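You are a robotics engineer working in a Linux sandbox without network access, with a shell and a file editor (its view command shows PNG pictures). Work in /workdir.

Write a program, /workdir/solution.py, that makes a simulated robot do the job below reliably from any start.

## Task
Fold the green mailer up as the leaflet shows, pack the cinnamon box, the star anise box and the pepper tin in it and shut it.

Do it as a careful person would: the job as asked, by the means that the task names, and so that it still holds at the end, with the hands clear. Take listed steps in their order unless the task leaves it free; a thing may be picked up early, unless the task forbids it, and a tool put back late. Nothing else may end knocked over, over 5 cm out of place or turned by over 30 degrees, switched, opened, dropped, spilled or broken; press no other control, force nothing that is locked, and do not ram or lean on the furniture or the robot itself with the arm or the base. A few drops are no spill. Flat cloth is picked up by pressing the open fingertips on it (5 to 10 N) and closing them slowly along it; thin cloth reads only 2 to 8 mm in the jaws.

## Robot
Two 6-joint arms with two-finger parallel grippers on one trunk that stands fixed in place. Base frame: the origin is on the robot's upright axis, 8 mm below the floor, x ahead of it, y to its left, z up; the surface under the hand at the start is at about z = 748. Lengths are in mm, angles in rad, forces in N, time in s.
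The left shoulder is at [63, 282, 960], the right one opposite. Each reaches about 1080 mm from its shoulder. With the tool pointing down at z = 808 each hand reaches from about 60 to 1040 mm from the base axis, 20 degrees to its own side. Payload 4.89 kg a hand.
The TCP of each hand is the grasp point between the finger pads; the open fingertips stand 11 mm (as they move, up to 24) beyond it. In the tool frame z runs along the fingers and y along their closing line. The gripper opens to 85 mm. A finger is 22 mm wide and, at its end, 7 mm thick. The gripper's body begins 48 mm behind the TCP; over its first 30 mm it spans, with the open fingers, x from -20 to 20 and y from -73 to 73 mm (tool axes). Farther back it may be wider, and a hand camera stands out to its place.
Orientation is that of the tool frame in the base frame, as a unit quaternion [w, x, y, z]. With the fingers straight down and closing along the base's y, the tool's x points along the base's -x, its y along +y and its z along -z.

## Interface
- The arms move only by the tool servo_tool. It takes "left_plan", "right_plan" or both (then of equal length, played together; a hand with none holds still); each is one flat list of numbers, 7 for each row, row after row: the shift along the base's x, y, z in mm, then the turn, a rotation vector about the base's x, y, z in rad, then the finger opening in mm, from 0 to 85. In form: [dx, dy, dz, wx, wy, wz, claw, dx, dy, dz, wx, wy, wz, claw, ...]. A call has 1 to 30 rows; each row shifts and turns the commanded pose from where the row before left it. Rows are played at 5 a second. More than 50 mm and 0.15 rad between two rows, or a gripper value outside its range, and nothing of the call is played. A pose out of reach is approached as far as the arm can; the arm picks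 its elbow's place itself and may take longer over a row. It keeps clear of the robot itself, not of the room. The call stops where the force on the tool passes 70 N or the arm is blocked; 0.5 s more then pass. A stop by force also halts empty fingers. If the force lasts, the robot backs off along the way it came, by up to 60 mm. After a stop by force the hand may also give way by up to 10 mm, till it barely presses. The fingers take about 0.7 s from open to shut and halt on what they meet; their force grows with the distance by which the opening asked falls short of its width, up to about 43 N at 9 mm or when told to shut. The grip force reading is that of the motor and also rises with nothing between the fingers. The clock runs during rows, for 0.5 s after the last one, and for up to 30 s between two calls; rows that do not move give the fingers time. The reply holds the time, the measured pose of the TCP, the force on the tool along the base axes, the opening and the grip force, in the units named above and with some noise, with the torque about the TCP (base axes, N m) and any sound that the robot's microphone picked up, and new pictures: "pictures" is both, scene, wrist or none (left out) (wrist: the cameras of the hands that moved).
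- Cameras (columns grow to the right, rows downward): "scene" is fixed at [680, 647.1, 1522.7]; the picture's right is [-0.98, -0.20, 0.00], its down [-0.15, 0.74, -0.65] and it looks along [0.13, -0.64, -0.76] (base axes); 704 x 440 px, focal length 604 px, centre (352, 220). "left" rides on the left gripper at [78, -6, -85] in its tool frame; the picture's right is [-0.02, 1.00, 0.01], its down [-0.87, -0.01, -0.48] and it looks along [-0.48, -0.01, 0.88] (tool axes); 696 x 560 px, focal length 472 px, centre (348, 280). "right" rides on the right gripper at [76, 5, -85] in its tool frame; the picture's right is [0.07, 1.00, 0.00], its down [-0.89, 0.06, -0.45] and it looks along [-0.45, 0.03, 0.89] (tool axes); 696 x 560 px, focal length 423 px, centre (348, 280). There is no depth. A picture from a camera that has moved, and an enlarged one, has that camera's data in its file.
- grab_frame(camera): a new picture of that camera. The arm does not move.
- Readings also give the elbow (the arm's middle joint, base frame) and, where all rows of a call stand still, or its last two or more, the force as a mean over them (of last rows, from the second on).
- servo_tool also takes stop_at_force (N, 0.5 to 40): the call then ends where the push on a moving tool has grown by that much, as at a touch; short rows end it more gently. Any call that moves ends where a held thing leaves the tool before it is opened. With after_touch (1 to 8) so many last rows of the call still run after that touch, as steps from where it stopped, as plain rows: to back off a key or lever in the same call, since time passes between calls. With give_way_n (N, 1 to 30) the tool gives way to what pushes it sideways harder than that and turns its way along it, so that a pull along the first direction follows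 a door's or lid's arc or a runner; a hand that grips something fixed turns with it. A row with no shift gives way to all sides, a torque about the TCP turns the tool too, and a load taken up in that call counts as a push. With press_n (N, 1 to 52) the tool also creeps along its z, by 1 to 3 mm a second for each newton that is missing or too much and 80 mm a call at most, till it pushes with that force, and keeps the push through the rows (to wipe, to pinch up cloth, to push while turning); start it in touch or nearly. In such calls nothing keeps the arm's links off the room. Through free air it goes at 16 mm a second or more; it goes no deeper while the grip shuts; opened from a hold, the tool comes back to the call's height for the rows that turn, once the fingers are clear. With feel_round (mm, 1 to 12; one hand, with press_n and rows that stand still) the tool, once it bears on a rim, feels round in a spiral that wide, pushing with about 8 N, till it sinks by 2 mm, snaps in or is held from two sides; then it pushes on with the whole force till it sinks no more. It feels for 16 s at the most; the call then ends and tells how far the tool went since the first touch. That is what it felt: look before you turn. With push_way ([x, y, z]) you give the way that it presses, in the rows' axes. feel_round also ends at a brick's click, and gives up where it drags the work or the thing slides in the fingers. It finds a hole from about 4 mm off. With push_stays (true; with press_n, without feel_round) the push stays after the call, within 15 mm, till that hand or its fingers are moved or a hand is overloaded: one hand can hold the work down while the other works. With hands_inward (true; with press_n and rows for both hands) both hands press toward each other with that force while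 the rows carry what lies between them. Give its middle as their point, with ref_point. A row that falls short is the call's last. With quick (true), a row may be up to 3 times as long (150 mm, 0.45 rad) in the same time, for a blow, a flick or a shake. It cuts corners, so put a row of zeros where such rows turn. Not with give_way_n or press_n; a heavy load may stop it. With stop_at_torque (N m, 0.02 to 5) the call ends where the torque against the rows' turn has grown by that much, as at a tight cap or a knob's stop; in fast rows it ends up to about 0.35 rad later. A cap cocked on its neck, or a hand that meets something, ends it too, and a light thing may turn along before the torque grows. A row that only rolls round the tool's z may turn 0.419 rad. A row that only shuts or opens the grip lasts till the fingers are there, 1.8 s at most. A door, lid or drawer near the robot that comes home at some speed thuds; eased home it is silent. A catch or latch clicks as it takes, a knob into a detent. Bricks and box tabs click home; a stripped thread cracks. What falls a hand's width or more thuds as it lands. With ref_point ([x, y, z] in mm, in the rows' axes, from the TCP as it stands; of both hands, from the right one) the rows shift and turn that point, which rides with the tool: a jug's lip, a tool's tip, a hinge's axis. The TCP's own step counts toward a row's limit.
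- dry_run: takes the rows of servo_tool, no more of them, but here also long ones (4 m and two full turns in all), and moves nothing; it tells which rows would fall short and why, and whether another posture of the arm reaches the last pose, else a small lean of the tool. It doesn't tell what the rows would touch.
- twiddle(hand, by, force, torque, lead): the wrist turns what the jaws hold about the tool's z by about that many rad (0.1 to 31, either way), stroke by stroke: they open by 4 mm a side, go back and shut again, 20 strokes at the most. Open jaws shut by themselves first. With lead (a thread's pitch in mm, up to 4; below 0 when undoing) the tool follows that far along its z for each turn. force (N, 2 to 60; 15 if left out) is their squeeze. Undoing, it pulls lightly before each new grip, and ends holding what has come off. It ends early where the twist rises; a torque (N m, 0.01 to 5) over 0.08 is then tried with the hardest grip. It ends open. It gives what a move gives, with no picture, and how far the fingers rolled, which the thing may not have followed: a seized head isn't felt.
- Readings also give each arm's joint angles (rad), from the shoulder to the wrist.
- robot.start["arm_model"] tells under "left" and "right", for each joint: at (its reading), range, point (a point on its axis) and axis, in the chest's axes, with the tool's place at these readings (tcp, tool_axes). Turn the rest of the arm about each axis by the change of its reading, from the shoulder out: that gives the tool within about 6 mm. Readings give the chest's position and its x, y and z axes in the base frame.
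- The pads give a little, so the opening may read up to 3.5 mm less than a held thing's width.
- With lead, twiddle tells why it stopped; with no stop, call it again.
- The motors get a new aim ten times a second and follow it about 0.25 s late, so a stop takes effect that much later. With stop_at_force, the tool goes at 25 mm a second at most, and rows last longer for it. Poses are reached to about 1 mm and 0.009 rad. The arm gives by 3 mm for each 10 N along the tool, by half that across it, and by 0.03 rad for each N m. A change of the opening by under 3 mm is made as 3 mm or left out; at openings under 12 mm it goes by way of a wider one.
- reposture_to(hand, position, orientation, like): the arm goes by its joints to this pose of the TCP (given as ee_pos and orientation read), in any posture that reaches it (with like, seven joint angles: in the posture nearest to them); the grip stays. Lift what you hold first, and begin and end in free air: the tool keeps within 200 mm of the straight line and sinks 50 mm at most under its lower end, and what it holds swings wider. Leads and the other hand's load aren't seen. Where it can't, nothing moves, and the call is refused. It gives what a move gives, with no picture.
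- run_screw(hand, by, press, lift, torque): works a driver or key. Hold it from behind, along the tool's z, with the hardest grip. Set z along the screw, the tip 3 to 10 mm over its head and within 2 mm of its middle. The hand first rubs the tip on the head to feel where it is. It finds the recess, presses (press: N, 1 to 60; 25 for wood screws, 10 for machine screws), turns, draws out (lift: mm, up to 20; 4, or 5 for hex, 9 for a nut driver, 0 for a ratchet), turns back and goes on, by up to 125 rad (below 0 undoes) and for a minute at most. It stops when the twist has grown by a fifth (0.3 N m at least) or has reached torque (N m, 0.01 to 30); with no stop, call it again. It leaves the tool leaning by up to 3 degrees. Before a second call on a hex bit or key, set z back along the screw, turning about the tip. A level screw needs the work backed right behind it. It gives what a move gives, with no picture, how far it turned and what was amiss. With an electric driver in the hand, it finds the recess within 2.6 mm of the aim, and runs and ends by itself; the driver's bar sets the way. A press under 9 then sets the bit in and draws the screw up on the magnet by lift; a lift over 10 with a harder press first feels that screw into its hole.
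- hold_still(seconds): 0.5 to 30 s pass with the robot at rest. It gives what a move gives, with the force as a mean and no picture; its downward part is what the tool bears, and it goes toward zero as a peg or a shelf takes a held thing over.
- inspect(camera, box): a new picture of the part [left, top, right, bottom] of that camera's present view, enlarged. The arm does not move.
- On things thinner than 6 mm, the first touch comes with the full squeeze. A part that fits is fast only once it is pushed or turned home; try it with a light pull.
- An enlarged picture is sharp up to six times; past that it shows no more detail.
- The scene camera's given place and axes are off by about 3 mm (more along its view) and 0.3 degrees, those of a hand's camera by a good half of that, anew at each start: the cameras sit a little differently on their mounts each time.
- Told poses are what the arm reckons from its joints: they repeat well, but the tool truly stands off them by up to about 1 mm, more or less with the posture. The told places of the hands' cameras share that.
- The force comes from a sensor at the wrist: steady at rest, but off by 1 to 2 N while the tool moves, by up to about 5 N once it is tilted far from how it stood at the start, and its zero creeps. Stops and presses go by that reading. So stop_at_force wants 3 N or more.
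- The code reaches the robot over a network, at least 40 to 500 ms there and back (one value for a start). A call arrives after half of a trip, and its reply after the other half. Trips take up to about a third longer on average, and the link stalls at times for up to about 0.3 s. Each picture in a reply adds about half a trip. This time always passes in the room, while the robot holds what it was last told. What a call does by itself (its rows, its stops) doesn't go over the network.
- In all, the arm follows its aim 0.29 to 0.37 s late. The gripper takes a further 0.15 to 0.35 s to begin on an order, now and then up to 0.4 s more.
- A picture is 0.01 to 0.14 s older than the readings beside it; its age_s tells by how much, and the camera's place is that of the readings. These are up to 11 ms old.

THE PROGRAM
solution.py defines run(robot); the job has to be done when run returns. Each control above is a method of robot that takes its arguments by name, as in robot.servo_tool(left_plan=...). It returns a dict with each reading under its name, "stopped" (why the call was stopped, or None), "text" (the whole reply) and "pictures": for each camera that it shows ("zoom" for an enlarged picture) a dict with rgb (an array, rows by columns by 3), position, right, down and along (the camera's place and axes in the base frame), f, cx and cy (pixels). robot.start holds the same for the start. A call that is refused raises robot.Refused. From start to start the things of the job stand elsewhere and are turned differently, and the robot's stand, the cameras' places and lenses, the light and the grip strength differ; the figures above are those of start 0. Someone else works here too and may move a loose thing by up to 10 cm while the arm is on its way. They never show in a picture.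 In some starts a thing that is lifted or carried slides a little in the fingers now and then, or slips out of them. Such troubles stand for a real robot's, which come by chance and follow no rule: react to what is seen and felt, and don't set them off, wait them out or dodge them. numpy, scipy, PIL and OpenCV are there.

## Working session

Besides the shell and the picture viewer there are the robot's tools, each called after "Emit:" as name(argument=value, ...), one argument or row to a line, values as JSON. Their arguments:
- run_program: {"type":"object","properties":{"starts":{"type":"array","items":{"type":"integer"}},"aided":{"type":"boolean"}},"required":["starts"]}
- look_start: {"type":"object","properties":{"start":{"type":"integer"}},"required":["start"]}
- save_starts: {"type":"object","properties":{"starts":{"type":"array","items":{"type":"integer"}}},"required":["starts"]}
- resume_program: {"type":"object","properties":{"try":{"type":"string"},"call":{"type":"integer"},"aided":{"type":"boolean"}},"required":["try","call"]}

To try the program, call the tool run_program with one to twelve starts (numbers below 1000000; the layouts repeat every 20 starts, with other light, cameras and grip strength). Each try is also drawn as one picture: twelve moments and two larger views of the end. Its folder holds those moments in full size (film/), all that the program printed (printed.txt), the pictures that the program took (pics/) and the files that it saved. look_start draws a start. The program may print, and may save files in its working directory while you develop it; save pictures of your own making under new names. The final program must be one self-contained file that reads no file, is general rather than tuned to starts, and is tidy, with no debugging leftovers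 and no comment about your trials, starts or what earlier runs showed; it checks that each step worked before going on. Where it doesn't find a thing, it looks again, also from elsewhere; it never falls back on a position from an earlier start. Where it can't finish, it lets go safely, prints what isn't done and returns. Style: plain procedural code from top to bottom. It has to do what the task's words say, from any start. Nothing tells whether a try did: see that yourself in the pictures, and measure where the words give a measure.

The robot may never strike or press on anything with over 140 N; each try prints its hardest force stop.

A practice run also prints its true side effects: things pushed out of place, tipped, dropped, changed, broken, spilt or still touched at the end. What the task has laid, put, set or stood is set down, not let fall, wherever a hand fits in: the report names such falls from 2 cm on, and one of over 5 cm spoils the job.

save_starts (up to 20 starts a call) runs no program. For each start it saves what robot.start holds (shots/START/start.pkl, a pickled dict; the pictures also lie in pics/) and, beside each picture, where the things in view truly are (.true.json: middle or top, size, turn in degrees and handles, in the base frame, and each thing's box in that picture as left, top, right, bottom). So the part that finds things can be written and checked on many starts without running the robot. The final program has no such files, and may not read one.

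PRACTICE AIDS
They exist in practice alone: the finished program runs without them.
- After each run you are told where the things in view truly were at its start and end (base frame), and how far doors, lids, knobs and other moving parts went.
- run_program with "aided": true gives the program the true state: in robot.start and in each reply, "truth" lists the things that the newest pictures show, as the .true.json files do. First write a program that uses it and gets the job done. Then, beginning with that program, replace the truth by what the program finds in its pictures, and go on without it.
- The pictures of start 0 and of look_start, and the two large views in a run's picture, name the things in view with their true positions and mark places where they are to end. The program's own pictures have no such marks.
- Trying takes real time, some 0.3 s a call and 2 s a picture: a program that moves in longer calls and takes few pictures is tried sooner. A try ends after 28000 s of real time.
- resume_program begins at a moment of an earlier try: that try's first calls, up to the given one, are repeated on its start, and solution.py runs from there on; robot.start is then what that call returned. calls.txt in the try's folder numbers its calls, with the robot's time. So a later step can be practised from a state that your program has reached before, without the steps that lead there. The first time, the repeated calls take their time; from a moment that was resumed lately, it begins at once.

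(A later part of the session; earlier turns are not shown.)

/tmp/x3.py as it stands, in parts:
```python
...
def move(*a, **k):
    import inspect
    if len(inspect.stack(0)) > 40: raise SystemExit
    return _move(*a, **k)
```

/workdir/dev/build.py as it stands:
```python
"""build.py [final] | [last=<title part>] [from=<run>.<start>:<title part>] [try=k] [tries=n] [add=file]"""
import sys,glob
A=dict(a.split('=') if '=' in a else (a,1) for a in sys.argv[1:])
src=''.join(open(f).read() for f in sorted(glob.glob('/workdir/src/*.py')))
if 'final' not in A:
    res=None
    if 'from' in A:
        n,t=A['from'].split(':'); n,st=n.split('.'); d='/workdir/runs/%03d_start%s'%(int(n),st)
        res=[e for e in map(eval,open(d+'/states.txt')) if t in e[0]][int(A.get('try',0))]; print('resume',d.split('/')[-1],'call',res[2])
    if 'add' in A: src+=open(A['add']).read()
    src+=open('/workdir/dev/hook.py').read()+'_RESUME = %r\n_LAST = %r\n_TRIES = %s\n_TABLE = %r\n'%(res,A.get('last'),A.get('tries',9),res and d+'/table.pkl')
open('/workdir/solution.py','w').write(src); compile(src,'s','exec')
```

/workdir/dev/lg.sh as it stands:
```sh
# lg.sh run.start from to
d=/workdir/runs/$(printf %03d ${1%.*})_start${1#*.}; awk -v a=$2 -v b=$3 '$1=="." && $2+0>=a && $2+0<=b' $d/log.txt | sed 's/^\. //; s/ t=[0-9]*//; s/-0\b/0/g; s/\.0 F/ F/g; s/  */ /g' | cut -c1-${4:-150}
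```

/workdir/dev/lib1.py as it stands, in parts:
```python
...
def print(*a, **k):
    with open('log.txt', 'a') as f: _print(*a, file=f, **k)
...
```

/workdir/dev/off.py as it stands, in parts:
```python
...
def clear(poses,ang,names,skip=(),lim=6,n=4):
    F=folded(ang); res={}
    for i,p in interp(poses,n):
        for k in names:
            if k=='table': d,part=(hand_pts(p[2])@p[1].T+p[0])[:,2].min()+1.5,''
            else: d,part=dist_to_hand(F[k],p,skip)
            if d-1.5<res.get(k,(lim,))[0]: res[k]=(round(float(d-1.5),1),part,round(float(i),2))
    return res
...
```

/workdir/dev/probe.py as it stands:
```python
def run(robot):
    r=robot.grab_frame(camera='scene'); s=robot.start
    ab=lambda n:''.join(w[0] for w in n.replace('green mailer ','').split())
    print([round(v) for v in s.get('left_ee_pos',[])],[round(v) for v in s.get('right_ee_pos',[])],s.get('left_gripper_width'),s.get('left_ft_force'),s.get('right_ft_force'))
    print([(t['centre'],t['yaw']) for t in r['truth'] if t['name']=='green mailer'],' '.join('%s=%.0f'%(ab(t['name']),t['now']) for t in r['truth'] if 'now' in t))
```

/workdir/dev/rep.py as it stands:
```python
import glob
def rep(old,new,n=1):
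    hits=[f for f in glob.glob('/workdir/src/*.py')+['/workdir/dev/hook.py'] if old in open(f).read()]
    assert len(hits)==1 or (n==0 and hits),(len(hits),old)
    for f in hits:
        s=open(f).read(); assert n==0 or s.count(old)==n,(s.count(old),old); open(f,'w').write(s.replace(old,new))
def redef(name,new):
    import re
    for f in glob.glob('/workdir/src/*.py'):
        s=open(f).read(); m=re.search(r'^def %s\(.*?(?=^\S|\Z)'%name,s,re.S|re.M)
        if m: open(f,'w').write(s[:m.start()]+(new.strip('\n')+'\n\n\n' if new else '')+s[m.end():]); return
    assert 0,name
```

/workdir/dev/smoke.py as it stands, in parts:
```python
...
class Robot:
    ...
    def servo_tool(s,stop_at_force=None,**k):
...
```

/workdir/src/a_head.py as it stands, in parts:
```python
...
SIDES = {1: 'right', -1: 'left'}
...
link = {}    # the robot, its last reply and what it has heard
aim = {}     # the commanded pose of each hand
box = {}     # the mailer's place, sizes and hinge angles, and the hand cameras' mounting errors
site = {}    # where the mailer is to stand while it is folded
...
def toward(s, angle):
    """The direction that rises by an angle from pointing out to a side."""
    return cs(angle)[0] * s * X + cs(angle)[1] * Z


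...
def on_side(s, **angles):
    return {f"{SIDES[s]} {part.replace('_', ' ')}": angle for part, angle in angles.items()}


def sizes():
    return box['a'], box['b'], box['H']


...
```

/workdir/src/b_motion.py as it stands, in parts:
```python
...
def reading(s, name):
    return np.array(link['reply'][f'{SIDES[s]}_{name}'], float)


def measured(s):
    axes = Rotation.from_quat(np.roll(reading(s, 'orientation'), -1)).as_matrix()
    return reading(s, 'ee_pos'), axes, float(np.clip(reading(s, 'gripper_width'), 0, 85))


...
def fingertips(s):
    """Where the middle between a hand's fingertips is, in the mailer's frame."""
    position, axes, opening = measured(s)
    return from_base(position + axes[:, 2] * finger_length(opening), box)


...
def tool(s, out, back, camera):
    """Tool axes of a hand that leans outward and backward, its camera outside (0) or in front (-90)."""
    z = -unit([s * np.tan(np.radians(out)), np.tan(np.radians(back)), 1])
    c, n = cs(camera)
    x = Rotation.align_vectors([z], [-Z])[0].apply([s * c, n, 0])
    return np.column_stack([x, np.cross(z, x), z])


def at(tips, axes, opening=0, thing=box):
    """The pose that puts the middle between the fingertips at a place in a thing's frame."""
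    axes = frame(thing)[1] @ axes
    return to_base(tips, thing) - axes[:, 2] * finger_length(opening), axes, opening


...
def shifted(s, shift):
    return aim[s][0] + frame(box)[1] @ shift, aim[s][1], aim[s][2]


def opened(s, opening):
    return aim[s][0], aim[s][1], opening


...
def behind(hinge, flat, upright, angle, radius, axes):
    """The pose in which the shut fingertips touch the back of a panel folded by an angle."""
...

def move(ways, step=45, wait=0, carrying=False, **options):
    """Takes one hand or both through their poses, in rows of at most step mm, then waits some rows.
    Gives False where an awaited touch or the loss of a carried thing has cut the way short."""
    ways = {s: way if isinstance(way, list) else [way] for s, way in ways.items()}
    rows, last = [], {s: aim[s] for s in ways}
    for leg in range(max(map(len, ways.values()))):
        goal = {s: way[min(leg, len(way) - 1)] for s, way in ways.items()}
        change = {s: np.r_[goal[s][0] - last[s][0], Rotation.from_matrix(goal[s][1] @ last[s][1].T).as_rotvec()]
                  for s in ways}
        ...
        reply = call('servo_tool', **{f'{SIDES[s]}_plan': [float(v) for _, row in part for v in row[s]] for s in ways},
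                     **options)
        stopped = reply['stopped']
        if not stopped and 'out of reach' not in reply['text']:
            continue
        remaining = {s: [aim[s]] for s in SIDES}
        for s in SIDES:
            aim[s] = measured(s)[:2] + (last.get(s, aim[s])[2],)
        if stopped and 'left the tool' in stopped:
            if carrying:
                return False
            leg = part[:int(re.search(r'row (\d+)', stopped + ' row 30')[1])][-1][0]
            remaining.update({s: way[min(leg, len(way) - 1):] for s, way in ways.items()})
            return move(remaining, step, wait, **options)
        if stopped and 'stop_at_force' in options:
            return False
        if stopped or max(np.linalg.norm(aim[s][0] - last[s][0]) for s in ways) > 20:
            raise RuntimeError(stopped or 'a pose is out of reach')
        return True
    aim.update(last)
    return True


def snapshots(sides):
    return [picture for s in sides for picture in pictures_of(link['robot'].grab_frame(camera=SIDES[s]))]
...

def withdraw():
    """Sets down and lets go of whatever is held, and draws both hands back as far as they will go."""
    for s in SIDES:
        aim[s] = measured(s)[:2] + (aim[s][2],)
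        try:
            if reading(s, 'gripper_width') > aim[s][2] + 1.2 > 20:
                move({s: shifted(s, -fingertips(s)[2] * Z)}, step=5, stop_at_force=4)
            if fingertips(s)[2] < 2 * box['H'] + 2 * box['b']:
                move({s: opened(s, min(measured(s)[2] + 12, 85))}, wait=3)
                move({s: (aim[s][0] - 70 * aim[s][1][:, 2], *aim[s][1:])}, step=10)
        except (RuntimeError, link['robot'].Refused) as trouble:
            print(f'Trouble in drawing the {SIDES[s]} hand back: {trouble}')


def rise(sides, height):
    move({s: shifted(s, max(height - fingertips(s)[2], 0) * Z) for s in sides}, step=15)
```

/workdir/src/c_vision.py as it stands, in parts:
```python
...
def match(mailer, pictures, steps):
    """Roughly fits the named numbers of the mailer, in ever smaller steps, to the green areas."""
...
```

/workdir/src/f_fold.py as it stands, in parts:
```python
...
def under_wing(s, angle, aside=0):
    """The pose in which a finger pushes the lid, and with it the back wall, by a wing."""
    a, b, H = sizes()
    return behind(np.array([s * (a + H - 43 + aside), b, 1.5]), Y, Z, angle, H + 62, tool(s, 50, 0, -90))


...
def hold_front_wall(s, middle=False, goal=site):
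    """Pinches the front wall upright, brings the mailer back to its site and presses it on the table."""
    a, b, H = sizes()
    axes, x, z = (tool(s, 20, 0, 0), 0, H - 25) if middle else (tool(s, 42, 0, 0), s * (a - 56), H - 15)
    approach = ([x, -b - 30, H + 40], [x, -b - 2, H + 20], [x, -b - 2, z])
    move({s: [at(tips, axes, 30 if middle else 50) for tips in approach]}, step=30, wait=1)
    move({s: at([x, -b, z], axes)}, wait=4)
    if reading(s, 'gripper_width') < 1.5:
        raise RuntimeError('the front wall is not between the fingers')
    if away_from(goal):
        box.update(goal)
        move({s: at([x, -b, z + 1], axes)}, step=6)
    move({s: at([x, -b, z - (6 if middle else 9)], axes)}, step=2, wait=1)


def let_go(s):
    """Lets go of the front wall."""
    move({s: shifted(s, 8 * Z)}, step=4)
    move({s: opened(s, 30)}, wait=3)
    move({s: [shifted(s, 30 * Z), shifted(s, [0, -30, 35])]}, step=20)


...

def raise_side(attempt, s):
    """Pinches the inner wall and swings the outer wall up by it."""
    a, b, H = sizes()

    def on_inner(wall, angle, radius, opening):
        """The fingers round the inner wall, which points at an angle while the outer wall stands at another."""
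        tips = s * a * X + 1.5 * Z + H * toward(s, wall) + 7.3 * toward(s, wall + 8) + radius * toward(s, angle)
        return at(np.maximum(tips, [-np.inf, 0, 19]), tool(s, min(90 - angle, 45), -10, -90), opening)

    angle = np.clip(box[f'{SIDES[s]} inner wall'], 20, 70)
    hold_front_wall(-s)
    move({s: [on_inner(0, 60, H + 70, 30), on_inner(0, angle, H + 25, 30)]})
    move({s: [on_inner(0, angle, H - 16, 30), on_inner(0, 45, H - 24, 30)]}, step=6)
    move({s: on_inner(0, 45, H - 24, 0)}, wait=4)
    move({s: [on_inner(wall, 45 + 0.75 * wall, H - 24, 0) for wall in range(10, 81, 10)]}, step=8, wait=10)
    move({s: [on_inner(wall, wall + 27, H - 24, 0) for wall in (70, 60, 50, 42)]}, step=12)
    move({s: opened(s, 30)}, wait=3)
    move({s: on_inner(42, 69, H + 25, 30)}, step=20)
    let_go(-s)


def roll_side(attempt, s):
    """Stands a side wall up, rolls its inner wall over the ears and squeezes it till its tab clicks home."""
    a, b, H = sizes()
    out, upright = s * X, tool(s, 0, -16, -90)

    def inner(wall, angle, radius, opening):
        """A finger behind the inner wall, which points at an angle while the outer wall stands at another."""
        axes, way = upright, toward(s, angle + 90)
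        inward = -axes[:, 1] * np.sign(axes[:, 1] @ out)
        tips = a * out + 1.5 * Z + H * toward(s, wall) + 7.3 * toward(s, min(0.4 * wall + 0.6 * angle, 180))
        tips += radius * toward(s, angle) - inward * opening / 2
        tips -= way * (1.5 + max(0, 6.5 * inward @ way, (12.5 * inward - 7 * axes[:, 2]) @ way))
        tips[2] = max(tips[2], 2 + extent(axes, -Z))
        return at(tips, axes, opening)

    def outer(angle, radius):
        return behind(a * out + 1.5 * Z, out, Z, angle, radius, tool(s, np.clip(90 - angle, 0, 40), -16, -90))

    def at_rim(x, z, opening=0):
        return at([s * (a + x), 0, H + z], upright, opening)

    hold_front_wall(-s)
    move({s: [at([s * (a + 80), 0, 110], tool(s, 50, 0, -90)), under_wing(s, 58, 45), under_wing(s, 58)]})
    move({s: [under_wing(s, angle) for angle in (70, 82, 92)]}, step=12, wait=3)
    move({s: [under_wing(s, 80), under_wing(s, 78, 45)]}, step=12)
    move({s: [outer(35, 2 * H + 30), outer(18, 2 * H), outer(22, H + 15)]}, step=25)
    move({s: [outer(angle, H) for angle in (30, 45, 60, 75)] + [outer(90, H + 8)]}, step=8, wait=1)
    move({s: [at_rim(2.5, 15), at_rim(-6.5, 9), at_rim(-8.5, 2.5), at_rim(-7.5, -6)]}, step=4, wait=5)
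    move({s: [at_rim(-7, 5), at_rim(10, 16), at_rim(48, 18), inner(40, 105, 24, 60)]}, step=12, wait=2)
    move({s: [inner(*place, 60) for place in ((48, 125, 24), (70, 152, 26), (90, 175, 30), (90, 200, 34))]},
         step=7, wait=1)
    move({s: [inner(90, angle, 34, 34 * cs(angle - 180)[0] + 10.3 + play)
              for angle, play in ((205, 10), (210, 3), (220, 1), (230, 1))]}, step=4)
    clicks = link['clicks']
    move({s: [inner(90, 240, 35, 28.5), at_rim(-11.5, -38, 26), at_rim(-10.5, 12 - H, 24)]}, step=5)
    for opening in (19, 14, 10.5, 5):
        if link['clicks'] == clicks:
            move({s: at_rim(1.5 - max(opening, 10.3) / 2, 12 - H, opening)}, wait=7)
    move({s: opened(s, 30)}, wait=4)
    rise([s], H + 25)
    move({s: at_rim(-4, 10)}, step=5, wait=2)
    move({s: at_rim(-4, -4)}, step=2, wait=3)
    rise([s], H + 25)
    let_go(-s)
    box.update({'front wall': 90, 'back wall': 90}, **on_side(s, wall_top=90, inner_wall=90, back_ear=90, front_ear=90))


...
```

```bash
cd /workdir && cat runs/065_start222/log.txt | cut -c1-190
```

```text
. 301 hold_front_wall:5 t=686 L[-34 -59 46] w50.3 F[1 0 -1] bw=90 fw=90 lbe=90 lfe=90 liw=85 low=90 lwt=95 rbe=94 rfe=94 riw=25 row=38 box -2 -3 -1
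. 302 hold_front_wall:6 t=688 L[-34 -57 46] w2.7 F[1 1 -0]  box -3 -1 -0
. 303 hold_front_wall:12 t=690 L[-34 -57 46] w3.2 F[1 -3 23]  box -3 0 -0
. 304 roll_side:22 t=694 R[109 134 98] w0.0 F[3 3 0] L[-34 -56 46] w3.2 F[2 -2 22]  box -3 0 -0
. 305 roll_side:23 t=696 R[109 64 125] w0.0 F[2 3 -0] L[-34 -56 46] w3.2 F[0 -2 22] rlw=2 box -3 0 -0
. 306 roll_side:24 t=699 R[154 95 119] w0.0 F[3 2 -1] L[-34 -56 46] w3.2 F[1 -2 22]  box -3 0 -0
. 307 roll_side:25 t=702 R[167 -0 14] w0.0 F[4 2 -0] L[-34 -56 46] w3.2 F[1 -2 22]  box -3 0 -0
. 308 roll_side:26 t=706 R[105 -0 71] w0.0 F[3 2 -0] L[-34 -56 46] w3.2 F[1 -1 22] riw=33 row=83 rwt=4 box -3 0 -0
. 309 roll_side:27 t=710 R[82 0 68] w0.0 F[3 -3 25] L[-34 -56 46] w3.2 F[0 -1 21] rbe=100 rfe=100 riw=25 row=91 rwt=97 box -3 0 -0
. 310 roll_side:28 t=713 R[174 0 74] w59.7 F[1 1 -0] L[-34 -56 46] w3.2 F[-0 -2 22] rfe=94 row=50 rwt=51 box -3 0 -0
. 311 roll_side:29 t=718 R[81 0 56] w60.0 F[1 1 1] L[-34 -56 46] w3.2 F[0 -2 22] rbe=94 riw=36 row=85 rwt=82 box -3 0 -0
. 312 roll_side:31 t=720 R[76 -0 39] w33.2 F[-0 1 1] L[-34 -56 46] w3.2 F[0 -2 22] rbe=89 rfe=89 riw=49 row=89 rwt=95 box -3 0 -0
. 313 roll_side:34 t=722 R[76 1 18] w25.7 F[-6 0 11] L[-34 -56 46] w3.2 F[1 -1 21] riw=63 rwt=98 box -3 0 -0
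. 314 roll_side:37 t=724 R[78 1 17] w21.6 F[-8 1 12] L[-34 -56 46] w3.2 F[1 -1 21] riw=82 rwt=85 box -3 0 -0
. 315 roll_side:37 t=727 R[81 1 17] w16.0 F[-8 1 12] L[-33 -56 46] w3.2 F[1 -0 22] riw=99 rwt=73 box -3 0 -0
. 316 roll_side:37 t=729 R[86 -0 11] w10.4 F[-2 -0 1] rwt=80 box -2 0 -0
  ! 316 roll_side ['heard: click']
. ! 316 roll_side stopped in row 7 (right hand): the held thing left the tool; the commanded pose is now the measured one
. 317 roll_side:37 t=731 R[86 -1 11] w10.9 F[-3 1 -2] L[-33 -56 46] w2.7 F[10 -2 21]  box -2 0 -0
. 318 roll_side:38 t=734 R[86 -1 12] w30.4 F[1 1 0] L[-34 -56 45] w3.2 F[6 -1 20]  box -3 1 -0
. 319 roll_side:39 t=736 R[88 0 87] w30.4 F[2 1 0] L[-34 -56 45] w3.2 F[4 -1 20]  box -3 1 -0
. 320 roll_side:40 t=738 R[88 0 72] w0.0 F[2 1 1] L[-34 -56 45] w3.2 F[4 -1 20]  box -3 1 -0
. 321 roll_side:41 t=741 R[87 0 68] w0.0 F[1 -4 23] L[-34 -56 45] w3.2 F[5 0 19] riw=95 rwt=84 box -3 1 -0
. 322 roll_side:42 t=742 R[87 0 76] w0.0 F[1 1 -0] L[-34 -56 45] w3.2 F[4 -1 20]  box -4 1 -0
. 323 let_go:2 t=744 L[-36 -56 46] w2.7 F[1 1 1]  box -5 0 -0
. 324 let_go:3 t=746 L[-36 -57 46] w29.9 F[1 0 -1]  box -5 0 -0
. 325 let_go:4 t=747 L[-36 -86 80] w29.9 F[1 1 -1]  box -5 0 -0
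. 326 look:2 t=748 R[87 0 86] w0.0 F[1 1 -1] L[-36 -86 87] w29.9 F[1 1 -1]  box -5 0 -0
. 327 look:6 t=751 R[163 -107 249] w85.0 F[1 1 -1] L[-164 -106 249] w85.0 F[1 1 0]  box -5 0 -0
roll_side 1 @300 bw=90 fw=90 lbe=90 lfe=90 liw=85 low=90 lwt=95 rbe=89 rfe=89 riw=95 row=89 rwt=84 |
end t=751
```

```bash
cd /workdir && cat runs/059_start227/printed.txt | cut -c1-200; sh dev/lg.sh 60.227 200 260 170; grep -v '^\. ' runs/060_start227/log.txt | tail -8 | cut -c1-200
```

```text
Trouble in trying to roll and lock the left side: stopped in row 5 (left hand): the force on the tool passed its limit at 78 N (the readings are from after the stop); the commanded pose is now the mea
Trouble in trying to roll and lock the left side: stopped in row 5 (left hand): the force on the tool passed its limit at 77 N (the readings are from after the stop); the commanded pose is now the mea
Stopped, since the tries to roll and lock the left side failed. Not done: roll and lock the left side, lift the right side, raise the right side, roll and lock the right side, pack the star anise box,
202 hold_front_wall:5 R[25 -58 45] w50.4 F[0 -1 3] box 0 1 0
203 hold_front_wall:6 R[25 -55 45] w2.7 F[0 -1 3] fw=90 box 0 2 -1
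204 hold_front_wall:12 R[24 -55 45] w3.1 F[0 -3 28] box 0 2 -1
205 roll_side:22 R[24 -55 45] w3.1 F[0 -3 29] L[-97 130 95] w0 F[1 0 -1] box 0 2 -1
206 roll_side:23 R[24 -55 45] w3.1 F[0 -1 26] L[-97 64 122] w0 F[1 1 0] bw=92 box 0 2 -1
207 roll_side:24 R[24 -55 45] w3.1 F[-1 -2 25] L[-141 92 116] w0 F[2 0 0] box 0 2 -1
208 roll_side:25 R[24 -55 45] w3.1 F[1 -2 27] L[-155 -1 14] w0 F[0 0 0] box 0 2 -1
209 roll_side:26 R[25 -54 45] w2.7 F[6 -2 30] L[-96 -1 68] w0 F[-2 1 0] bw=79 liw=32 llw=7 low=83 lwt=4 box 1 3 -1
210 roll_side:27 R[25 -55 44] w2.7 F[6 0 26] L[-73 -1 66] w0 F[-6 -7 32] lbe=98 lfe=116 liw=28 low=91 lwt=74 box 1 3 -1
211 roll_side:28 R[25 -54 45] w2.7 F[5 -1 28] L[-162 -1 73] w60.5 F[-1 0 -1] lbe=97 lfe=94 liw=26 low=50 lwt=38 box 1 3 -1
212 roll_side:29 R[25 -54 44] w2.7 F[4 -1 27] L[-73 -1 54] w60.9 F[-1 2 2] liw=42 low=90 lwt=71 box 1 3 -1
213 roll_side:31 R[25 -54 44] w2.7 F[5 -1 27] L[-68 -1 37] w33.2 F[0 0 3] lbe=89 liw=68 low=88 lwt=76 box 1 3 -1
214 roll_side:34 R[25 -54 44] w2.7 F[4 -1 26] L[-71 -1 13] w23.1 F[0 0 1] lfe=91 liw=94 lwt=72 box 1 3 -1
215 roll_side:37 R[25 -55 44] w3.1 F[2 0 25] L[-73 -1 13] w19.1 F[1 1 0] bw=80 lfe=89 liw=100 box 1 3 -1
216 roll_side:37 R[25 -55 44] w3.1 F[3 0 25] L[-76 -1 12] w14.5 F[2 0 -1] liw=106 lwt=70 box 1 3 -1
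217 roll_side:37 R[24 -55 44] w3.1 F[1 0 25] L[-78 -1 13] w10.7 F[2 0 -2] liw=110 low=90 box 0 3 -1
218 roll_side:37 R[24 -55 44] w3.1 F[0 0 24] L[-77 -1 13] w9.2 F[4 -1 0] box 0 3 -1
219 roll_side:38 R[24 -55 44] w3.1 F[0 0 24] L[-77 -2 14] w30.4 F[0 1 0] liw=101 lwt=67 box 0 3 -1
220 roll_side:39 R[24 -55 44] w3.1 F[0 0 23] L[-78 -1 83] w30 F[-1 1 -1] lbe=87 liw=65 low=51 lwt=42 box 0 3 -1
221 roll_side:40 R[24 -55 44] w3.1 F[1 0 24] L[-78 -1 69] w0 F[-1 1 1] liw=75 low=36 lwt=46 box 0 3 -1
222 roll_side:41 R[24 -55 44] w3.1 F[3 -2 8] L[-78 -1 68] w0 F[-1 0 0] box 0 2 -1
223 roll_side:41 R[24 -54 44] w3.1 F[1 -3 30] L[-76 -1 65] w0 F[-1 -6 26] lbe=94 liw=78 box 0 2 -1
224 roll_side:42 R[24 -54 44] w3.1 F[0 -3 29] L[-77 0 72] w0 F[-1 0 -1] liw=72 low=37 box 0 2 -1
225 let_go:2 R[24 -54 44] w2.7 F[0 0 7] box 0 2 -1
226 let_go:3 R[25 -54 44] w30 F[1 -1 3] fw=86 box 0 3 -1
227 let_go:4 R[25 -85 77] w30 F[1 -1 3] bw=82 box -1 3 -1
228 look:2 R[25 -85 83] w30 F[0 -2 3] L[-77 -1 82] w0 F[-1 0 0] liw=65 low=41 lwt=42 box -1 3 -1
229 look:6 R[168 -53 269] w85 F[0 0 1] L[-162 -68 268] w84.8 F[1 0 0] box -1 3 -1
stand_back_wall @105 bw=153 lbe=-24 rbe=-24 |bw 93/153
stand_front_wall @119 fw=86 bw=92 lfe=-5 rfe=-5 |
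fold_ears 1 @132 bw=76 rbe=97 rfe=94 |
fold_ears -1 @149 lbe=97 lfe=94 |
prise_side -1 @166 liw=25 |
raise_side -1 @183 low=40 |
roll_side -1 @201 bw=82 lfe=89 liw=65 lwt=42 llw=7 |lwt 90/42 liw 90/65
end t=604
```

```bash
cd /workdir
cat > solution.py <<'EOF'
def run(robot):
    def show(r):
        print(r['stopped'] and r['stopped'][:60],'click' in r['text'],r['left_ee_pos'],r['left_gripper_width'],r['left_ft_force'],[(t['name'][13:24],t['now']) for t in r.get('truth',[]) if 'now' in t and ('left' in t['name'] or 'back' in t['name']) and 'wall' in t['name']])
    show(robot.start)
    for k in range(5):
        show(robot.servo_tool(left_plan=[0,0,-1.5,0,0,0,5]*2+[0,0,0,0,0,0,5]*2))
    show(robot.servo_tool(left_plan=[0,0,3,0,0,0,5]*4))
    show(robot.servo_tool(left_plan=[0,0,0,0,0,0,30]*4))
    show(robot.servo_tool(left_plan=[0,0,15,0,0,0,30]*5))
EOF
```

```text
(no output)
```

Emit:
resume_program(
  try="060_start227",
  call=218,
  aided=true,
)

```text
start 227: the program ran to its end; ended at 597 s after 8 calls; force stops 0; side effects: spice mailer front is still touched; picture: runs/066_start227/film.png
truly, at the start (base frame, mm): green mailer middle [437.0, 43.0, 745.0], turned -99.0 degrees; cinnamon box middle [435.0, 343.0, 753.0], turned 153.0 degrees; green mailer inside top [441.0, 43.0, 747.0], turned -99.0 degrees; star anise box middle [346.0, 267.0, 753.0], turned -74.0 degrees; pepper tin middle [390.0, -273.0, 753.0], turned -78.0 degrees; green mailer right lid wing middle [589.0, -73.0, 745.0], turned to 0.0 degrees (shut 90.0, open 0.0); green mailer right back ear middle [503.0, -70.0, 745.0], turned to 0.0 degrees (shut 90.0, open 0.0); green mailer lid middle [603.0, 16.0, 745.0], turned to -0.0 degrees (shut 90.0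, open 0.0); green mailer back wall middle [521.0, 30.0, 745.0], turned to -0.0 degrees (shut 90.0, open 0.0); green mailer right outer wall middle [419.0, -65.0, 745.0], turned to -0.0 degrees (shut 90.0, open 0.0); green mailer right wall top middle [414.0, -97.0, 745.0], turned to -0.0 degrees (shut 90.0, open 0.0); mailer leaflet middle [800.0, -100.0, 876.0], turned -99.0 degrees; green mailer right inner wall middle [409.0, -128.0, 745.0], turned to -0.0 degrees (shut 90.0, open 0.0); green mailer tuck flap middle [681.0, 4.0, 745.0], turned to -0.0 degrees (shut 90.0, open 0.0); green mailer left inner wall middle [465.0, 215.0, 745.0], turned to -0.0 degrees (shut 90.0, open 0.0); green mailer left lid wing middle [618.0, 106.0, 745.0], turned to 0.0 degrees (shut 90.0, open 0.0)
truly, at the end (base frame, mm): green mailer middle [454.0, 21.0, 745.0], turned -93.0 degrees; cinnamon box middle [435.0, 343.0, 753.0], turned 153.0 degrees; green mailer inside top [458.0, 21.0, 747.0], turned -93.0 degrees; star anise box middle [559.0, 354.0, 753.0], turned 0.0 degrees; pepper tin middle [481.0, -315.0, 753.0], turned -78.0 degrees; green mailer left wall top middle [457.0, 98.0, 804.0], turned to 73.8 degrees (shut 90.0, open 0.0); green mailer front wall middle [397.0, 24.0, 774.0], turned to 89.0 degrees (shut 90.0, open 0.0); green mailer right front ear middle [418.0, -52.0, 773.0], turned to 94.2 degrees (shut 90.0, open 0.0); green mailer left inner wall middle [457.0, 95.0, 777.0], turned to 105.2 degrees (shut 90.0, open 0.0); green mailer left outer wall middle [457.0, 102.0, 774.0], turned to 89.7 degrees (shut 90.0, open 0.0); green mailer left lid wing middle [526.0, 108.0, 857.0], turned to 6.8 degrees (shut 90.0, open 0.0); green mailer left front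 ear middle [425.0, 100.0, 773.0], turned to 89.5 degrees (shut 90.0, open 0.0); green mailer left back ear middle [493.0, 97.0, 776.0], turned to 89.5 degrees (shut 90.0, open 0.0); green mailer right back ear middle [486.0, -55.0, 776.0], turned to 96.5 degrees (shut 90.0, open 0.0); green mailer right outer wall middle [449.0, -88.0, 746.0], turned to 0.9 degrees (shut 90.0, open 0.0); green mailer lid middle [524.0, 18.0, 857.0], turned to 0.6 degrees (shut 90.0, open 0.0)
truly, parts that move: green mailer right lid wing turns from 90 (shut) to 0 (open) degrees: 0 at the start, 0 to 1.3 on the way, 1.3 at the end; green mailer right back ear turns from 90 (shut) to 0 (open) degrees: 0 at the start, 0 to 96.6 on the way, 96.5 at the end; green mailer lid turns from 90 (shut) to 0 (open) degrees: -0 at the start, -0 to 0.9 on the way, 0.6 at the end; green mailer back wall turns from 90 (shut) to 0 (open) degrees: -0 at the start, -0 to 92.5 on the way, 82.1 at the end; green mailer right outer wall turns from 90 (shut) to 0 (open) degrees: -0 at the start, -0 to 1 on the way, 0.9 at the end; green mailer right wall top turns from 90 (shut) to 0 (open) degrees: -0 at the start, -0 to -0 on the way, 0 at the end; green mailer right inner wall turns from 90 (shut) to 0 (open) degrees: -0 at the start, -0 to -0 on the way, 0 at the end; green mailer tuck flap turns from 90 (shut) to 0 (open) degrees: -0 at the start, -0 to -0 on the way, 0 at the end
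None False [446.4, 99.0, 778.9] 9.2 [-0.8, -3.8, -0.2] [('left inner ', 110.0), ('left outer ', 90.0), ('left wall t', 70.1), ('back wall', 81.5)]
None False [446.6, 99.1, 778.7] 9.2 [-2.0, -3.1, 7.6] [('left inner ', 110.0), ('left outer ', 90.0), ('left wall t', 70.1), ('back wall', 81.6)]
None False [446.6, 99.2, 778.6] 9.2 [-2.4, -2.7, 13.3] [('left inner ', 110.0), ('left outer ', 90.0), ('left wall t', 70.2), ('back wall', 81.7)]
None False [446.5, 99.2, 778.5] 9.2 [-4.8, -1.3, 21.6] [('left inner ', 109.8), ('left outer ', 90.0), ('left wall t', 70.3), ('back wall', 81.7)]
None False [446.5, 99.0, 778.0] 9.2 [-6.5, 0.4, 27.9] [('left inner ', 108.8), ('left outer ', 90.0), ('left wall t', 71.3), ('back wall', 81.8)]
None False [446.5, 99.0, 777.7] 9.2 [-8.0, 1.7, 33.9] [('left inner ', 106.5), ('left outer ', 90.0), ('left wall t', 73.7), ('back wall', 81.9)]
None False [446.5, 99.0, 777.6] 9.2 [-2.9, -2.6, 3.7] [('left inner ', 105.2), ('left outer ', 89.9), ('left wall t', 75.1), ('back wall', 82.1)]
None False [446.3, 99.1, 777.7] 30.4 [0.5, 0.9, 0.0] [('left inner ', 105.2), ('left outer ', 89.7), ('left wall t', 73.8), ('back wall', 82.1)]
None False [446.7, 100.1, 850.6] 30.4 [0.4, 1.1, -0.9] [('left wall t', 73.8), ('left inner ', 105.2), ('left outer ', 89.7)]
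```

```bash
cd /workdir && python3 - <<'EOF'
import sys; sys.path.insert(0,'dev')
from rep import *
rep("for angle in (70, 82, 92)]","for angle in (70, 82, 89)]")
EOF
python3 dev/build.py "from=60.227:roll and lock the left" "last=roll and lock the left" tries=1; tail -2 runs/060_start227/calls.txt
```

```text
resume 060_start227 call 201
230 604.7 s grab_frame
231 605.2 s grab_frame
```

Emit:
resume_program(
  try="060_start227",
  call=231,
  aided=true,
)

```text
start 227: the program ran to its end; ended at 664 s after 22 calls; force stops 1, the hardest at 78 N; side effects: none; picture: runs/067_start227/film.png
truly, at the start (base frame, mm): green mailer middle [437.0, 43.0, 745.0], turned -99.0 degrees; cinnamon box middle [435.0, 343.0, 753.0], turned 153.0 degrees; green mailer inside top [441.0, 43.0, 747.0], turned -99.0 degrees; star anise box middle [346.0, 267.0, 753.0], turned -74.0 degrees; pepper tin middle [390.0, -273.0, 753.0], turned -78.0 degrees; green mailer right lid wing middle [589.0, -73.0, 745.0], turned to 0.0 degrees (shut 90.0, open 0.0); green mailer right back ear middle [503.0, -70.0, 745.0], turned to 0.0 degrees (shut 90.0, open 0.0); green mailer lid middle [603.0, 16.0, 745.0], turned to -0.0 degrees (shut 90.0, open 0.0); green mailer back wall middle [521.0, 30.0, 745.0], turned to -0.0 degrees (shut 90.0, open 0.0); green mailer right outer wall middle [419.0, -65.0, 745.0], turned to -0.0 degrees (shut 90.0, open 0.0); green mailer right wall top middle [414.0, -97.0, 745.0], turned to -0.0 degrees (shut 90.0, open 0.0); mailer leaflet middle [800.0, -100.0, 876.0], turned -99.0 degrees; green mailer right inner wall middle [409.0, -128.0, 745.0], turned to -0.0 degrees (shut 90.0, open 0.0); green mailer tuck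 flap middle [681.0, 4.0, 745.0], turned to -0.0 degrees (shut 90.0, open 0.0); green mailer left inner wall middle [465.0, 215.0, 745.0], turned to -0.0 degrees (shut 90.0, open 0.0); green mailer left lid wing middle [618.0, 106.0, 745.0], turned to 0.0 degrees (shut 90.0, open 0.0)
truly, at the end (base frame, mm): green mailer middle [455.0, -3.0, 745.0], turned -91.0 degrees; cinnamon box middle [435.0, 343.0, 753.0], turned 153.0 degrees; green mailer inside top [460.0, -4.0, 747.0], turned -91.0 degrees; star anise box middle [559.0, 354.0, 753.0], turned 0.0 degrees; pepper tin middle [481.0, -315.0, 753.0], turned -78.0 degrees; green mailer right lid wing middle [522.0, -95.0, 857.0], turned to 1.3 degrees (shut 90.0, open 0.0); green mailer tuck flap middle [533.0, -5.0, 936.0], turned to 0.0 degrees (shut 90.0, open 0.0); green mailer left lid wing middle [523.0, 86.0, 858.0], turned to 6.8 degrees (shut 90.0, open 0.0); green mailer left inner wall middle [457.0, 104.0, 809.0], turned to 6.8 degrees (shut 90.0, open 0.0); green mailer lid middle [524.0, -5.0, 857.0], turned to 0.5 degrees (shut 90.0, open 0.0); green mailer left wall top middle [457.0, 122.0, 783.0], turned to 81.8 degrees (shut 90.0, open 0.0); green mailer right front ear middle [420.0, -78.0, 774.0], turned to 94.0 degrees (shut 90.0, open 0.0); green mailer left front ear middle [423.0, 74.0, 774.0], turned to 89.5 degrees (shut 90.0, open 0.0); green mailer right back ear middle [489.0, -78.0, 775.0], turned to 96.4 degrees (shut 90.0, open 0.0); green mailer left outer wall middle [457.0, 100.0, 763.0], turned to 36.5 degrees (shut 90.0, open 0.0); green mailer right wall top middle [453.0, -146.0, 745.0], turned to -0.0 degrees (shut 90.0, open 0.0)
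truly, parts that move: green mailer right lid wing turns from 90 (shut) to 0 (open) degrees: 0 at the start, 0 to 1.3 on the way, 1.3 at the end; green mailer right back ear turns from 90 (shut) to 0 (open) degrees: 0 at the start, 0 to 96.5 on the way, 96.4 at the end; green mailer lid turns from 90 (shut) to 0 (open) degrees: -0 at the start, -0 to 0.6 on the way, 0.5 at the end; green mailer back wall turns from 90 (shut) to 0 (open) degrees: -0 at the start, -0 to 88.8 on the way, 83.2 at the end; green mailer right outer wall turns from 90 (shut) to 0 (open) degrees: -0 at the start, -0 to 0.9 on the way, 0.1 at the end; green mailer right wall top turns from 90 (shut) to 0 (open) degrees: -0 at the start, -0 to -0 on the way, -0 at the end; green mailer right inner wall turns from 90 (shut) to 0 (open) degrees: -0 at the start, -0 to -0 on the way, 0 at the end; green mailer tuck flap turns from 90 (shut) to 0 (open) degrees: -0 at the start, -0 to -0 on the way, 0 at the end
Trouble in trying to roll and lock the left side: stopped in row 6 (left hand): the force on the tool passed its limit at 78 N (the readings are from after the stop); the commanded pose is now the measured one
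```

```bash
cd /workdir && cat runs/067_start227/log.txt | cut -c1-190
```

```text
. 202 hold_front_wall:5 t=609 R[25 -58 43] w50.4 F[0 -1 3] bw=82 fw=86 lbe=93 lfe=90 liw=65 llw=7 low=41 lwt=42 rbe=96 rfe=94 box -1 3 -1
. 203 hold_front_wall:6 t=611 R[24 -56 43] w2.7 F[0 -2 3] fw=90 box -0 1 -1
. 204 hold_front_wall:12 t=613 R[24 -55 43] w3.1 F[1 -4 28]  box -1 2 -1
. 205 roll_side:22 t=617 R[24 -55 43] w3.1 F[0 -4 28] L[-96 132 95] w0.0 F[2 -0 -1]  box -1 2 -1
. 206 roll_side:23 t=620 R[24 -55 42] w3.1 F[0 -3 25] L[-95 71 121] w0.0 F[1 0 -1] bw=88 box -1 2 -1
. 207 roll_side:24 t=622 R[24 -55 42] w3.1 F[0 -4 26] L[-141 94 116] w0.0 F[2 -1 -1]  box -1 2 -1
. 208 roll_side:25 t=626 R[24 -55 42] w3.1 F[1 -4 27] L[-154 -0 13] w0.0 F[-0 0 -1]  box -1 2 -1
. 209 roll_side:26 t=630 R[24 -56 42] w3.1 F[1 -3 26] L[-95 0 67] w0.0 F[-2 0 -0] low=80 box -1 2 -1
. 210 roll_side:27 t=634 R[24 -55 42] w2.7 F[2 -2 26] L[-72 0 64] w0.0 F[-4 -4 26] lbe=100 lfe=94 liw=76 low=61 lwt=44 box -1 2 -1
. 211 roll_side:28 t=638 R[24 -55 42] w2.7 F[1 -3 27] L[-161 0 73] w60.9 F[-1 0 -0] lbe=91 liw=65 low=51 lwt=42 box -1 2 -1
. 212 roll_side:29 t=643 R[24 -55 42] w2.7 F[1 -3 26] L[-73 0 58] w61.9 F[-6 0 12] lbe=87 liw=58 low=48 lwt=62 box -1 2 -1
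. 213 roll_side:31 t=646 R[25 -56 42] w2.7 F[5 -3 25] L[-70 1 56] w40.3 F[-14 -3 46] lbe=146 lfe=148 liw=-37 low=56 lwt=143 box 0 2 -1
. 214 roll_side:34 t=648 R[27 -55 42] w2.7 F[9 -2 7] L[-79 2 51] w35.3 F[-9 -2 8] bw=83 lbe=102 lfe=104 liw=-28 low=43 lwt=140 box 2 2 -1
  ! 214 roll_side stopped in row 6 (left hand): the force on the tool passed its limit at 78 N (the readings are from after the 
  EXC RuntimeError('stopped in row 6 (left hand): the force on the tool passed its limit at 78 N (the readings are f roll_side:1156 move:255
. 215 withdraw:8 t=649 R[25 -55 41] w14.7 F[1 -1 3] fw=86 lbe=97 lfe=88 liw=7 low=21 lwt=107 box 24 5 1
. ! 215 withdraw stopped in row 2 (left hand): the held thing left the tool; the commanded pose is now the measured one
. 216 withdraw:8 t=651 R[27 -56 42] w14.7 F[0 -1 3] L[-79 3 50] w23.9 F[-1 1 1] low=25 lwt=100 box 24 5 1
. 217 withdraw:9 t=654 R[75 -57 93] w14.7 F[-0 -2 3]  box 24 5 1
. 218 withdraw:8 t=656 L[-79 2 52] w35.9 F[-1 0 0] low=36 lwt=82 box 24 5 1
. 219 withdraw:9 t=658 L[-73 -18 118] w35.9 F[-1 0 -1]  box 24 5 1
. 220 look:2 t=660 R[74 -57 93] w14.7 F[-0 -1 3] L[-73 -18 118] w35.9 F[-1 0 -1]  box 24 5 1
. 221 look:6 t=663 R[168 -53 268] w85.0 F[1 -1 1] L[-162 -67 267] w85.0 F[1 0 -1]  box 24 5 1
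roll_side -1 @201 bw=83 fw=86 lbe=97 lfe=88 liw=7 llw=7 low=36 lwt=82 rbe=96 rfe=94 | err -1 4 -1 low 90/36 lwt -0/82 liw 25/7
end t=663
```

```bash
cd /workdir && python3 - <<'EOF'
import glob,re,collections
sink=collections.defaultdict(list)
for d in sorted(glob.glob('/workdir/runs/*')):
    if int(d.split('/')[-1][:3])<47: continue
    try: L=open(d+'/log.txt').read().split('\n')
    except Exception: continue
    h=None
    for l in L:
        m=re.match(r'\. (\d+) (\w+):(\d+)',l)
        if not m: continue
        if m[2]=='hold_front_wall':
            e=re.search(r'([LR])\[(\S+) (\S+) (\S+)\] w\S+ F\[\S+ \S+ (\S+)\]',l); h=(e[1],float(e[4])); cur=[]; name=None
        elif m[2] in('let_go','withdraw'):
            if h and cur: sink[name].append((max(cur),d[-12:],m[1]))
            h=None
        elif h:
            e=re.search(h[0]+r'\[(\S+) (\S+) (\S+)\] w\S+ F\[\S+ \S+ (\S+)\]',l); name=name or m[2]
            cur.append(h[1]-float(e[3]) if e else 0.01)
for k,v in sink.items(): print(k,len(v),collections.Counter(x[0] for x in v).most_common(),sorted(v)[-2:])
EOF
```

```text
fold_ear 44 [(0.0, 35), (1.0, 9)] [(1.0, '060_start227', '160'), (1.0, 's/047_start7', '144')]
prise_side 43 [(0.0, 31), (1.0, 5), (3.0, 5), (2.0, 2)] [(3.0, '050_start119', '201'), (3.0, '055_start118', '209')]
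raise_side 43 [(0.0, 35), (1.0, 5), (2.0, 3)] [(2.0, '050_start118', '284'), (2.0, '055_start118', '290')]
roll_side 46 [(1.0, 25), (0.01, 14), (0.0, 6), (2.0, 1)] [(1.0, 's/047_start7', '290'), (2.0, '050_start118', '312')]
fold_wing 48 [(0.0, 36), (1.0, 12)] [(1.0, 's/047_start7', '426'), (1.0, 's/047_start8', '376')]
fold_flap 24 [(0.0, 13), (1.0, 8), (0.01, 2), (2.0, 1)] [(1.0, 's/047_start7', '412'), (2.0, '055_start118', '499')]
draw_away 10 [(0.0, 9), (-1.0, 1)] [(0.0, '052_start114', '555'), (0.0, '052_start114', '574')]
```

```bash
cd /workdir && python3 - <<'EOF'
import sys; sys.path.insert(0,'dev')
from rep import *
rep("box = {}     # the mailer's","holds = {}   # the height of the fingertips of a hand that holds the mailer down\nbox = {}     # the mailer's")
rep("carrying=False, **options):","carrying=False, restarts=5, **options):")
rep("        if stopped and 'left the tool' in stopped:\n","        if stopped and 'left the tool' in stopped and restarts:\n")
rep("return move(remaining, step, wait, **options)","return move(remaining, step, wait, restarts=restarts - 1, **options)")
rep("""    aim.update(last)
    return True
""","""    aim.update(last)
    if any(fingertips(s)[2] < height - 4.5 for s, height in holds.items()):
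        raise RuntimeError('the mailer slipped in the fingers')
    return True
""")
redef('withdraw','''
def withdraw():
    """Sets down and lets go of whatever is held, and draws both hands back as far as they will go."""
    order = sorted(SIDES, key=lambda s: s in holds)
    holds.clear()
    for s in order:
        try:
            if reading(s, 'gripper_width') > aim[s][2] + 1.2 > 20 and not link['folding']:
                move({s: shifted(s, -fingertips(s)[2] * Z)}, step=5, stop_at_force=4)
            if fingertips(s)[2] < 2 * box['H'] + 2 * box['b']:
                move({s: opened(s, min(measured(s)[2] + 12, 85))}, wait=3)
                move({s: (aim[s][0] - 70 * measured(s)[1][:, 2], *aim[s][1:])}, step=10, wait=2)
        except (RuntimeError, link['robot'].Refused) as trouble:
            print(f'Trouble in drawing the {SIDES[s]} hand back: {trouble}')
        aim[s] = measured(s)[:2] + (aim[s][2],)
'''.replace(" and not link['folding']",""))
rep("""    move({s: at([x, -b, z - (6 if middle else 9)], axes)}, step=2, wait=1)
""","""    holds[s] = fingertips(s)[2]
    move({s: at([x, -b, z - (6 if middle else 9)], axes)}, step=2, wait=1)
""")
rep('''    """Lets go of the front wall."""
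''','''    """Lets go of the front wall."""
    holds.clear()
''')
redef('raise_side','''
def raise_side(attempt, s):
    """Pinches the inner wall and swings the outer wall up by it."""
    a, b, H = sizes()

    def on_inner(wall, bend, radius, opening):
        """The fingers round the inner wall, which is bent by one angle while the outer wall stands at another."""
        tips = s * a * X + 1.5 * Z + H * toward(s, wall) + 7.3 * toward(s, wall + 8) + radius * toward(s, wall + bend)
        return at(np.maximum(tips, [-np.inf, 0, 19]), tool(s, min(90 - wall - bend, 45), -10, -90), opening)

    start, bent = np.clip([box[f'{SIDES[s]} {wall} wall'] for wall in ('outer', 'inner')], [0, 20], [42, 55])
    hold_front_wall(-s)
    move({s: [on_inner(start, 60 - start, H + 70, 30), on_inner(start, bent, H + 25, 30)]})
    move({s: [on_inner(start, bent, H - 16, 30), on_inner(start, 45 - start / 4, H - 24, 30)]}, step=6)
    move({s: opened(s, 0)}, wait=4)
    move({s: [on_inner(wall, 45 - wall / 4, H - 24, 0) for wall in np.linspace(start, 80, 9)[1:]]}, step=8, wait=10)
    move({s: [on_inner(wall, 27, H - 24, 0) for wall in (70, 60, 50, 42)]}, step=12)
    move({s: opened(s, 30)}, wait=3)
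    move({s: on_inner(42, 27, H + 25, 30)}, step=20)
    let_go(-s)
'''.replace("move({s: opened(s, 0)}, wait=4)","move({s: on_inner(start, 45 - start / 4, H - 24, 0)}, wait=4)"))
redef('roll_side','''
def roll_side(attempt, s):
    """Stands a side wall up, rolls its inner wall over the ears and squeezes it till its tab clicks home.
    The back wall is first set just short of upright, so that neither its ear nor the wing is in the way."""
    a, b, H = sizes()
    hinge, clicks = np.array([s * a, 0, 1.5]), link['clicks']

    def outer(wall, radius):
        return behind(hinge, s * X, Z, wall, radius, tool(s, np.clip(90 - wall, 0, 40), -16, -90))

    def astride(wall, radius, lean, opening):
        """One finger behind the outer wall, the other over the inner wall."""
        axes = tool(s, lean, -16, -90)
        outward = axes[:, 1] * np.sign(s * axes[0, 1])
        return at(hinge + radius * toward(s, wall) - 2.5 * toward(s, wall + 90) - outward * opening / 2, axes, opening)

    def at_rim(x, z, opening=0):
        return at([s * (a + x), 0, H + z], tool(s, 0, -16, -90), opening)

    hold_front_wall(-s)
    move({s: [at([s * (a + 80), 0, 110], tool(s, 50, 0, -90)), under_wing(s, 58, 45), under_wing(s, 58)]})
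    move({s: [under_wing(s, angle) for angle in (70, 82, 89)]}, step=12, wait=3)
    move({s: [under_wing(s, 80), under_wing(s, 78, 45)]}, step=12)
    move({s: [outer(35, 2 * H + 30), outer(18, 2 * H), outer(22, H + 15)]}, step=25)
    move({s: [outer(wall, H) for wall in (30, 45, 60, 75)] + [outer(90, H + 8)]}, step=8, wait=1)
    move({s: [at_rim(2.5, 15), at_rim(-6.5, 9), at_rim(-8.5, 2.5), at_rim(-7.5, -6)]}, step=4, wait=5)
    move({s: [at_rim(-7, 5), at_rim(10, 16), at_rim(48, 18), at_rim(95, 40)]}, step=12)
    move({s: [astride(30, H + 70, 50, 85), astride(30, H + 20, 50, 85)]}, step=20)
    move({s: [astride(wall, H - 12, lean, opening) for wall, lean, opening in
              ((30, 50, 85), (50, 48, 80), (70, 42, 68), (90, 35, 56), (90, 18, 48), (90, 0, 42))]}, step=7, wait=1)
    move({s: [astride(90, H - 19, 0, 36.5), astride(90, H - 24, 0, 33)]}, step=4)
    move({s: [at_rim(-12, -28, 28.5), at_rim(-11.5, -38, 26), at_rim(-10.5, 12 - H, 24)]}, step=5)
    for opening, z in ((19, 12), (14, 12), (10.5, 12), (5, 12), (5, -5), (5, 10)):
        if link['clicks'] == clicks:
            move({s: at_rim(1.5 - max(opening, 10.3) / 2, z - H, opening)}, step=3, wait=7)
    move({s: opened(s, 30)}, wait=4)
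    rise([s], H + 25)
    move({s: at_rim(-4, 10)}, step=5, wait=2)
    move({s: at_rim(-4, -4 if link['clicks'] > clicks else -9)}, step=2, wait=3)
    rise([s], H + 25)
    let_go(-s)
    box.update({'front wall': 90, 'back wall': 90}, **on_side(s, wall_top=90, inner_wall=90, back_ear=90, front_ear=90))
''')
rep("""    for opening, z in ((19, 12), (14, 12), (10.5, 12), (5, 12), (5, -5), (5, 10)):
        if link['clicks'] == clicks:
            move({s: at_rim(1.5 - max(opening, 10.3) / 2, z - H, opening)}, step=3, wait=7)
""","""    for opening in (19, 14, 10.5, 5):
        if link['clicks'] == clicks:
            move({s: at_rim(1.5 - max(opening, 10.3) / 2, 12 - H, opening)}, wait=7)
    if link['clicks'] == clicks:
        move({s: [shifted(s, -18 * Z), shifted(s, -2 * Z)]}, step=2)
""")
EOF
python3 dev/build.py "from=60.227:roll and lock the left" "last=roll and lock the left" tries=1
```

```text
resume 060_start227 call 201
```

Emit:
resume_program(
  try="060_start227",
  call=231,
  aided=true,
)

```text
start 227: the program ran to its end; ended at 690 s after 31 calls; force stops 0; side effects: none; picture: runs/068_start227/film.png
truly, at the start (base frame, mm): green mailer middle [437.0, 43.0, 745.0], turned -99.0 degrees; cinnamon box middle [435.0, 343.0, 753.0], turned 153.0 degrees; green mailer inside top [441.0, 43.0, 747.0], turned -99.0 degrees; star anise box middle [346.0, 267.0, 753.0], turned -74.0 degrees; pepper tin middle [390.0, -273.0, 753.0], turned -78.0 degrees; green mailer right lid wing middle [589.0, -73.0, 745.0], turned to 0.0 degrees (shut 90.0, open 0.0); green mailer right back ear middle [503.0, -70.0, 745.0], turned to 0.0 degrees (shut 90.0, open 0.0); green mailer lid middle [603.0, 16.0, 745.0], turned to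 -0.0 degrees (shut 90.0, open 0.0); green mailer back wall middle [521.0, 30.0, 745.0], turned to -0.0 degrees (shut 90.0, open 0.0); green mailer right outer wall middle [419.0, -65.0, 745.0], turned to -0.0 degrees (shut 90.0, open 0.0); green mailer right wall top middle [414.0, -97.0, 745.0], turned to -0.0 degrees (shut 90.0, open 0.0); mailer leaflet middle [800.0, -100.0, 876.0], turned -99.0 degrees; green mailer right inner wall middle [409.0, -128.0, 745.0], turned to -0.0 degrees (shut 90.0, open 0.0); green mailer tuck flap middle [681.0, 4.0, 745.0], turned to -0.0 degrees (shut 90.0, open 0.0); green mailer left inner wall middle [465.0, 215.0, 745.0], turned to -0.0 degrees (shut 90.0, open 0.0); green mailer left lid wing middle [618.0, 106.0, 745.0], turned to 0.0 degrees (shut 90.0, open 0.0)
truly, at the end (base frame, mm): green mailer middle [453.0, 21.0, 745.0], turned -93.0 degrees; cinnamon box middle [435.0, 343.0, 753.0], turned 153.0 degrees; green mailer inside top [457.0, 21.0, 747.0], turned -93.0 degrees; star anise box middle [559.0, 354.0, 753.0], turned 0.0 degrees; pepper tin middle [481.0, -315.0, 753.0], turned -78.0 degrees; green mailer right lid wing middle [506.0, -72.0, 858.0], turned to 1.3 degrees (shut 90.0, open 0.0); green mailer left lid wing middle [512.0, 109.0, 858.0], turned to 6.8 degrees (shut 90.0, open 0.0); green mailer tuck flap middle [512.0, 19.0, 937.0], turned to 0.0 degrees (shut 90.0, open 0.0); green mailer left wall top middle [456.0, 99.0, 803.0], turned to 94.4 degrees (shut 90.0, open 0.0); green mailer lid middle [511.0, 19.0, 858.0], turned to 0.5 degrees (shut 90.0, open 0.0); green mailer right front ear middle [417.0, -52.0, 773.0], turned to 94.2 degrees (shut 90.0, open 0.0); green mailer left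 outer wall middle [457.0, 102.0, 774.0], turned to 89.5 degrees (shut 90.0, open 0.0); green mailer left inner wall middle [456.0, 95.0, 774.0], turned to 84.9 degrees (shut 90.0, open 0.0); green mailer right back ear middle [482.0, -54.0, 773.0], turned to 96.5 degrees (shut 90.0, open 0.0); green mailer right inner wall middle [444.0, -152.0, 746.0], turned to -0.0 degrees (shut 90.0, open 0.0); green mailer left back ear middle [489.0, 97.0, 773.0], turned to 89.5 degrees (shut 90.0, open 0.0)
truly, parts that move: green mailer right lid wing turns from 90 (shut) to 0 (open) degrees: 0 at the start, 0 to 1.3 on the way, 1.3 at the end; green mailer right back ear turns from 90 (shut) to 0 (open) degrees: 0 at the start, 0 to 96.5 on the way, 96.5 at the end; green mailer lid turns from 90 (shut) to 0 (open) degrees: -0 at the start, -0 to 0.5 on the way, 0.5 at the end; green mailer back wall turns from 90 (shut) to 0 (open) degrees: -0 at the start, -0 to 88.7 on the way, 88.7 at the end; green mailer right outer wall turns from 90 (shut) to 0 (open) degrees: -0 at the start, -0 to 0.8 on the way, 0.4 at the end; green mailer right wall top turns from 90 (shut) to 0 (open) degrees: -0 at the start, -0 to -0 on the way, 0 at the end; green mailer right inner wall turns from 90 (shut) to 0 (open) degrees: -0 at the start, -0 to -0 on the way, -0 at the end; green mailer tuck flap turns from 90 (shut) to 0 (open) degrees: -0 at the start, -0 to -0 on the way, 0 at the end
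```

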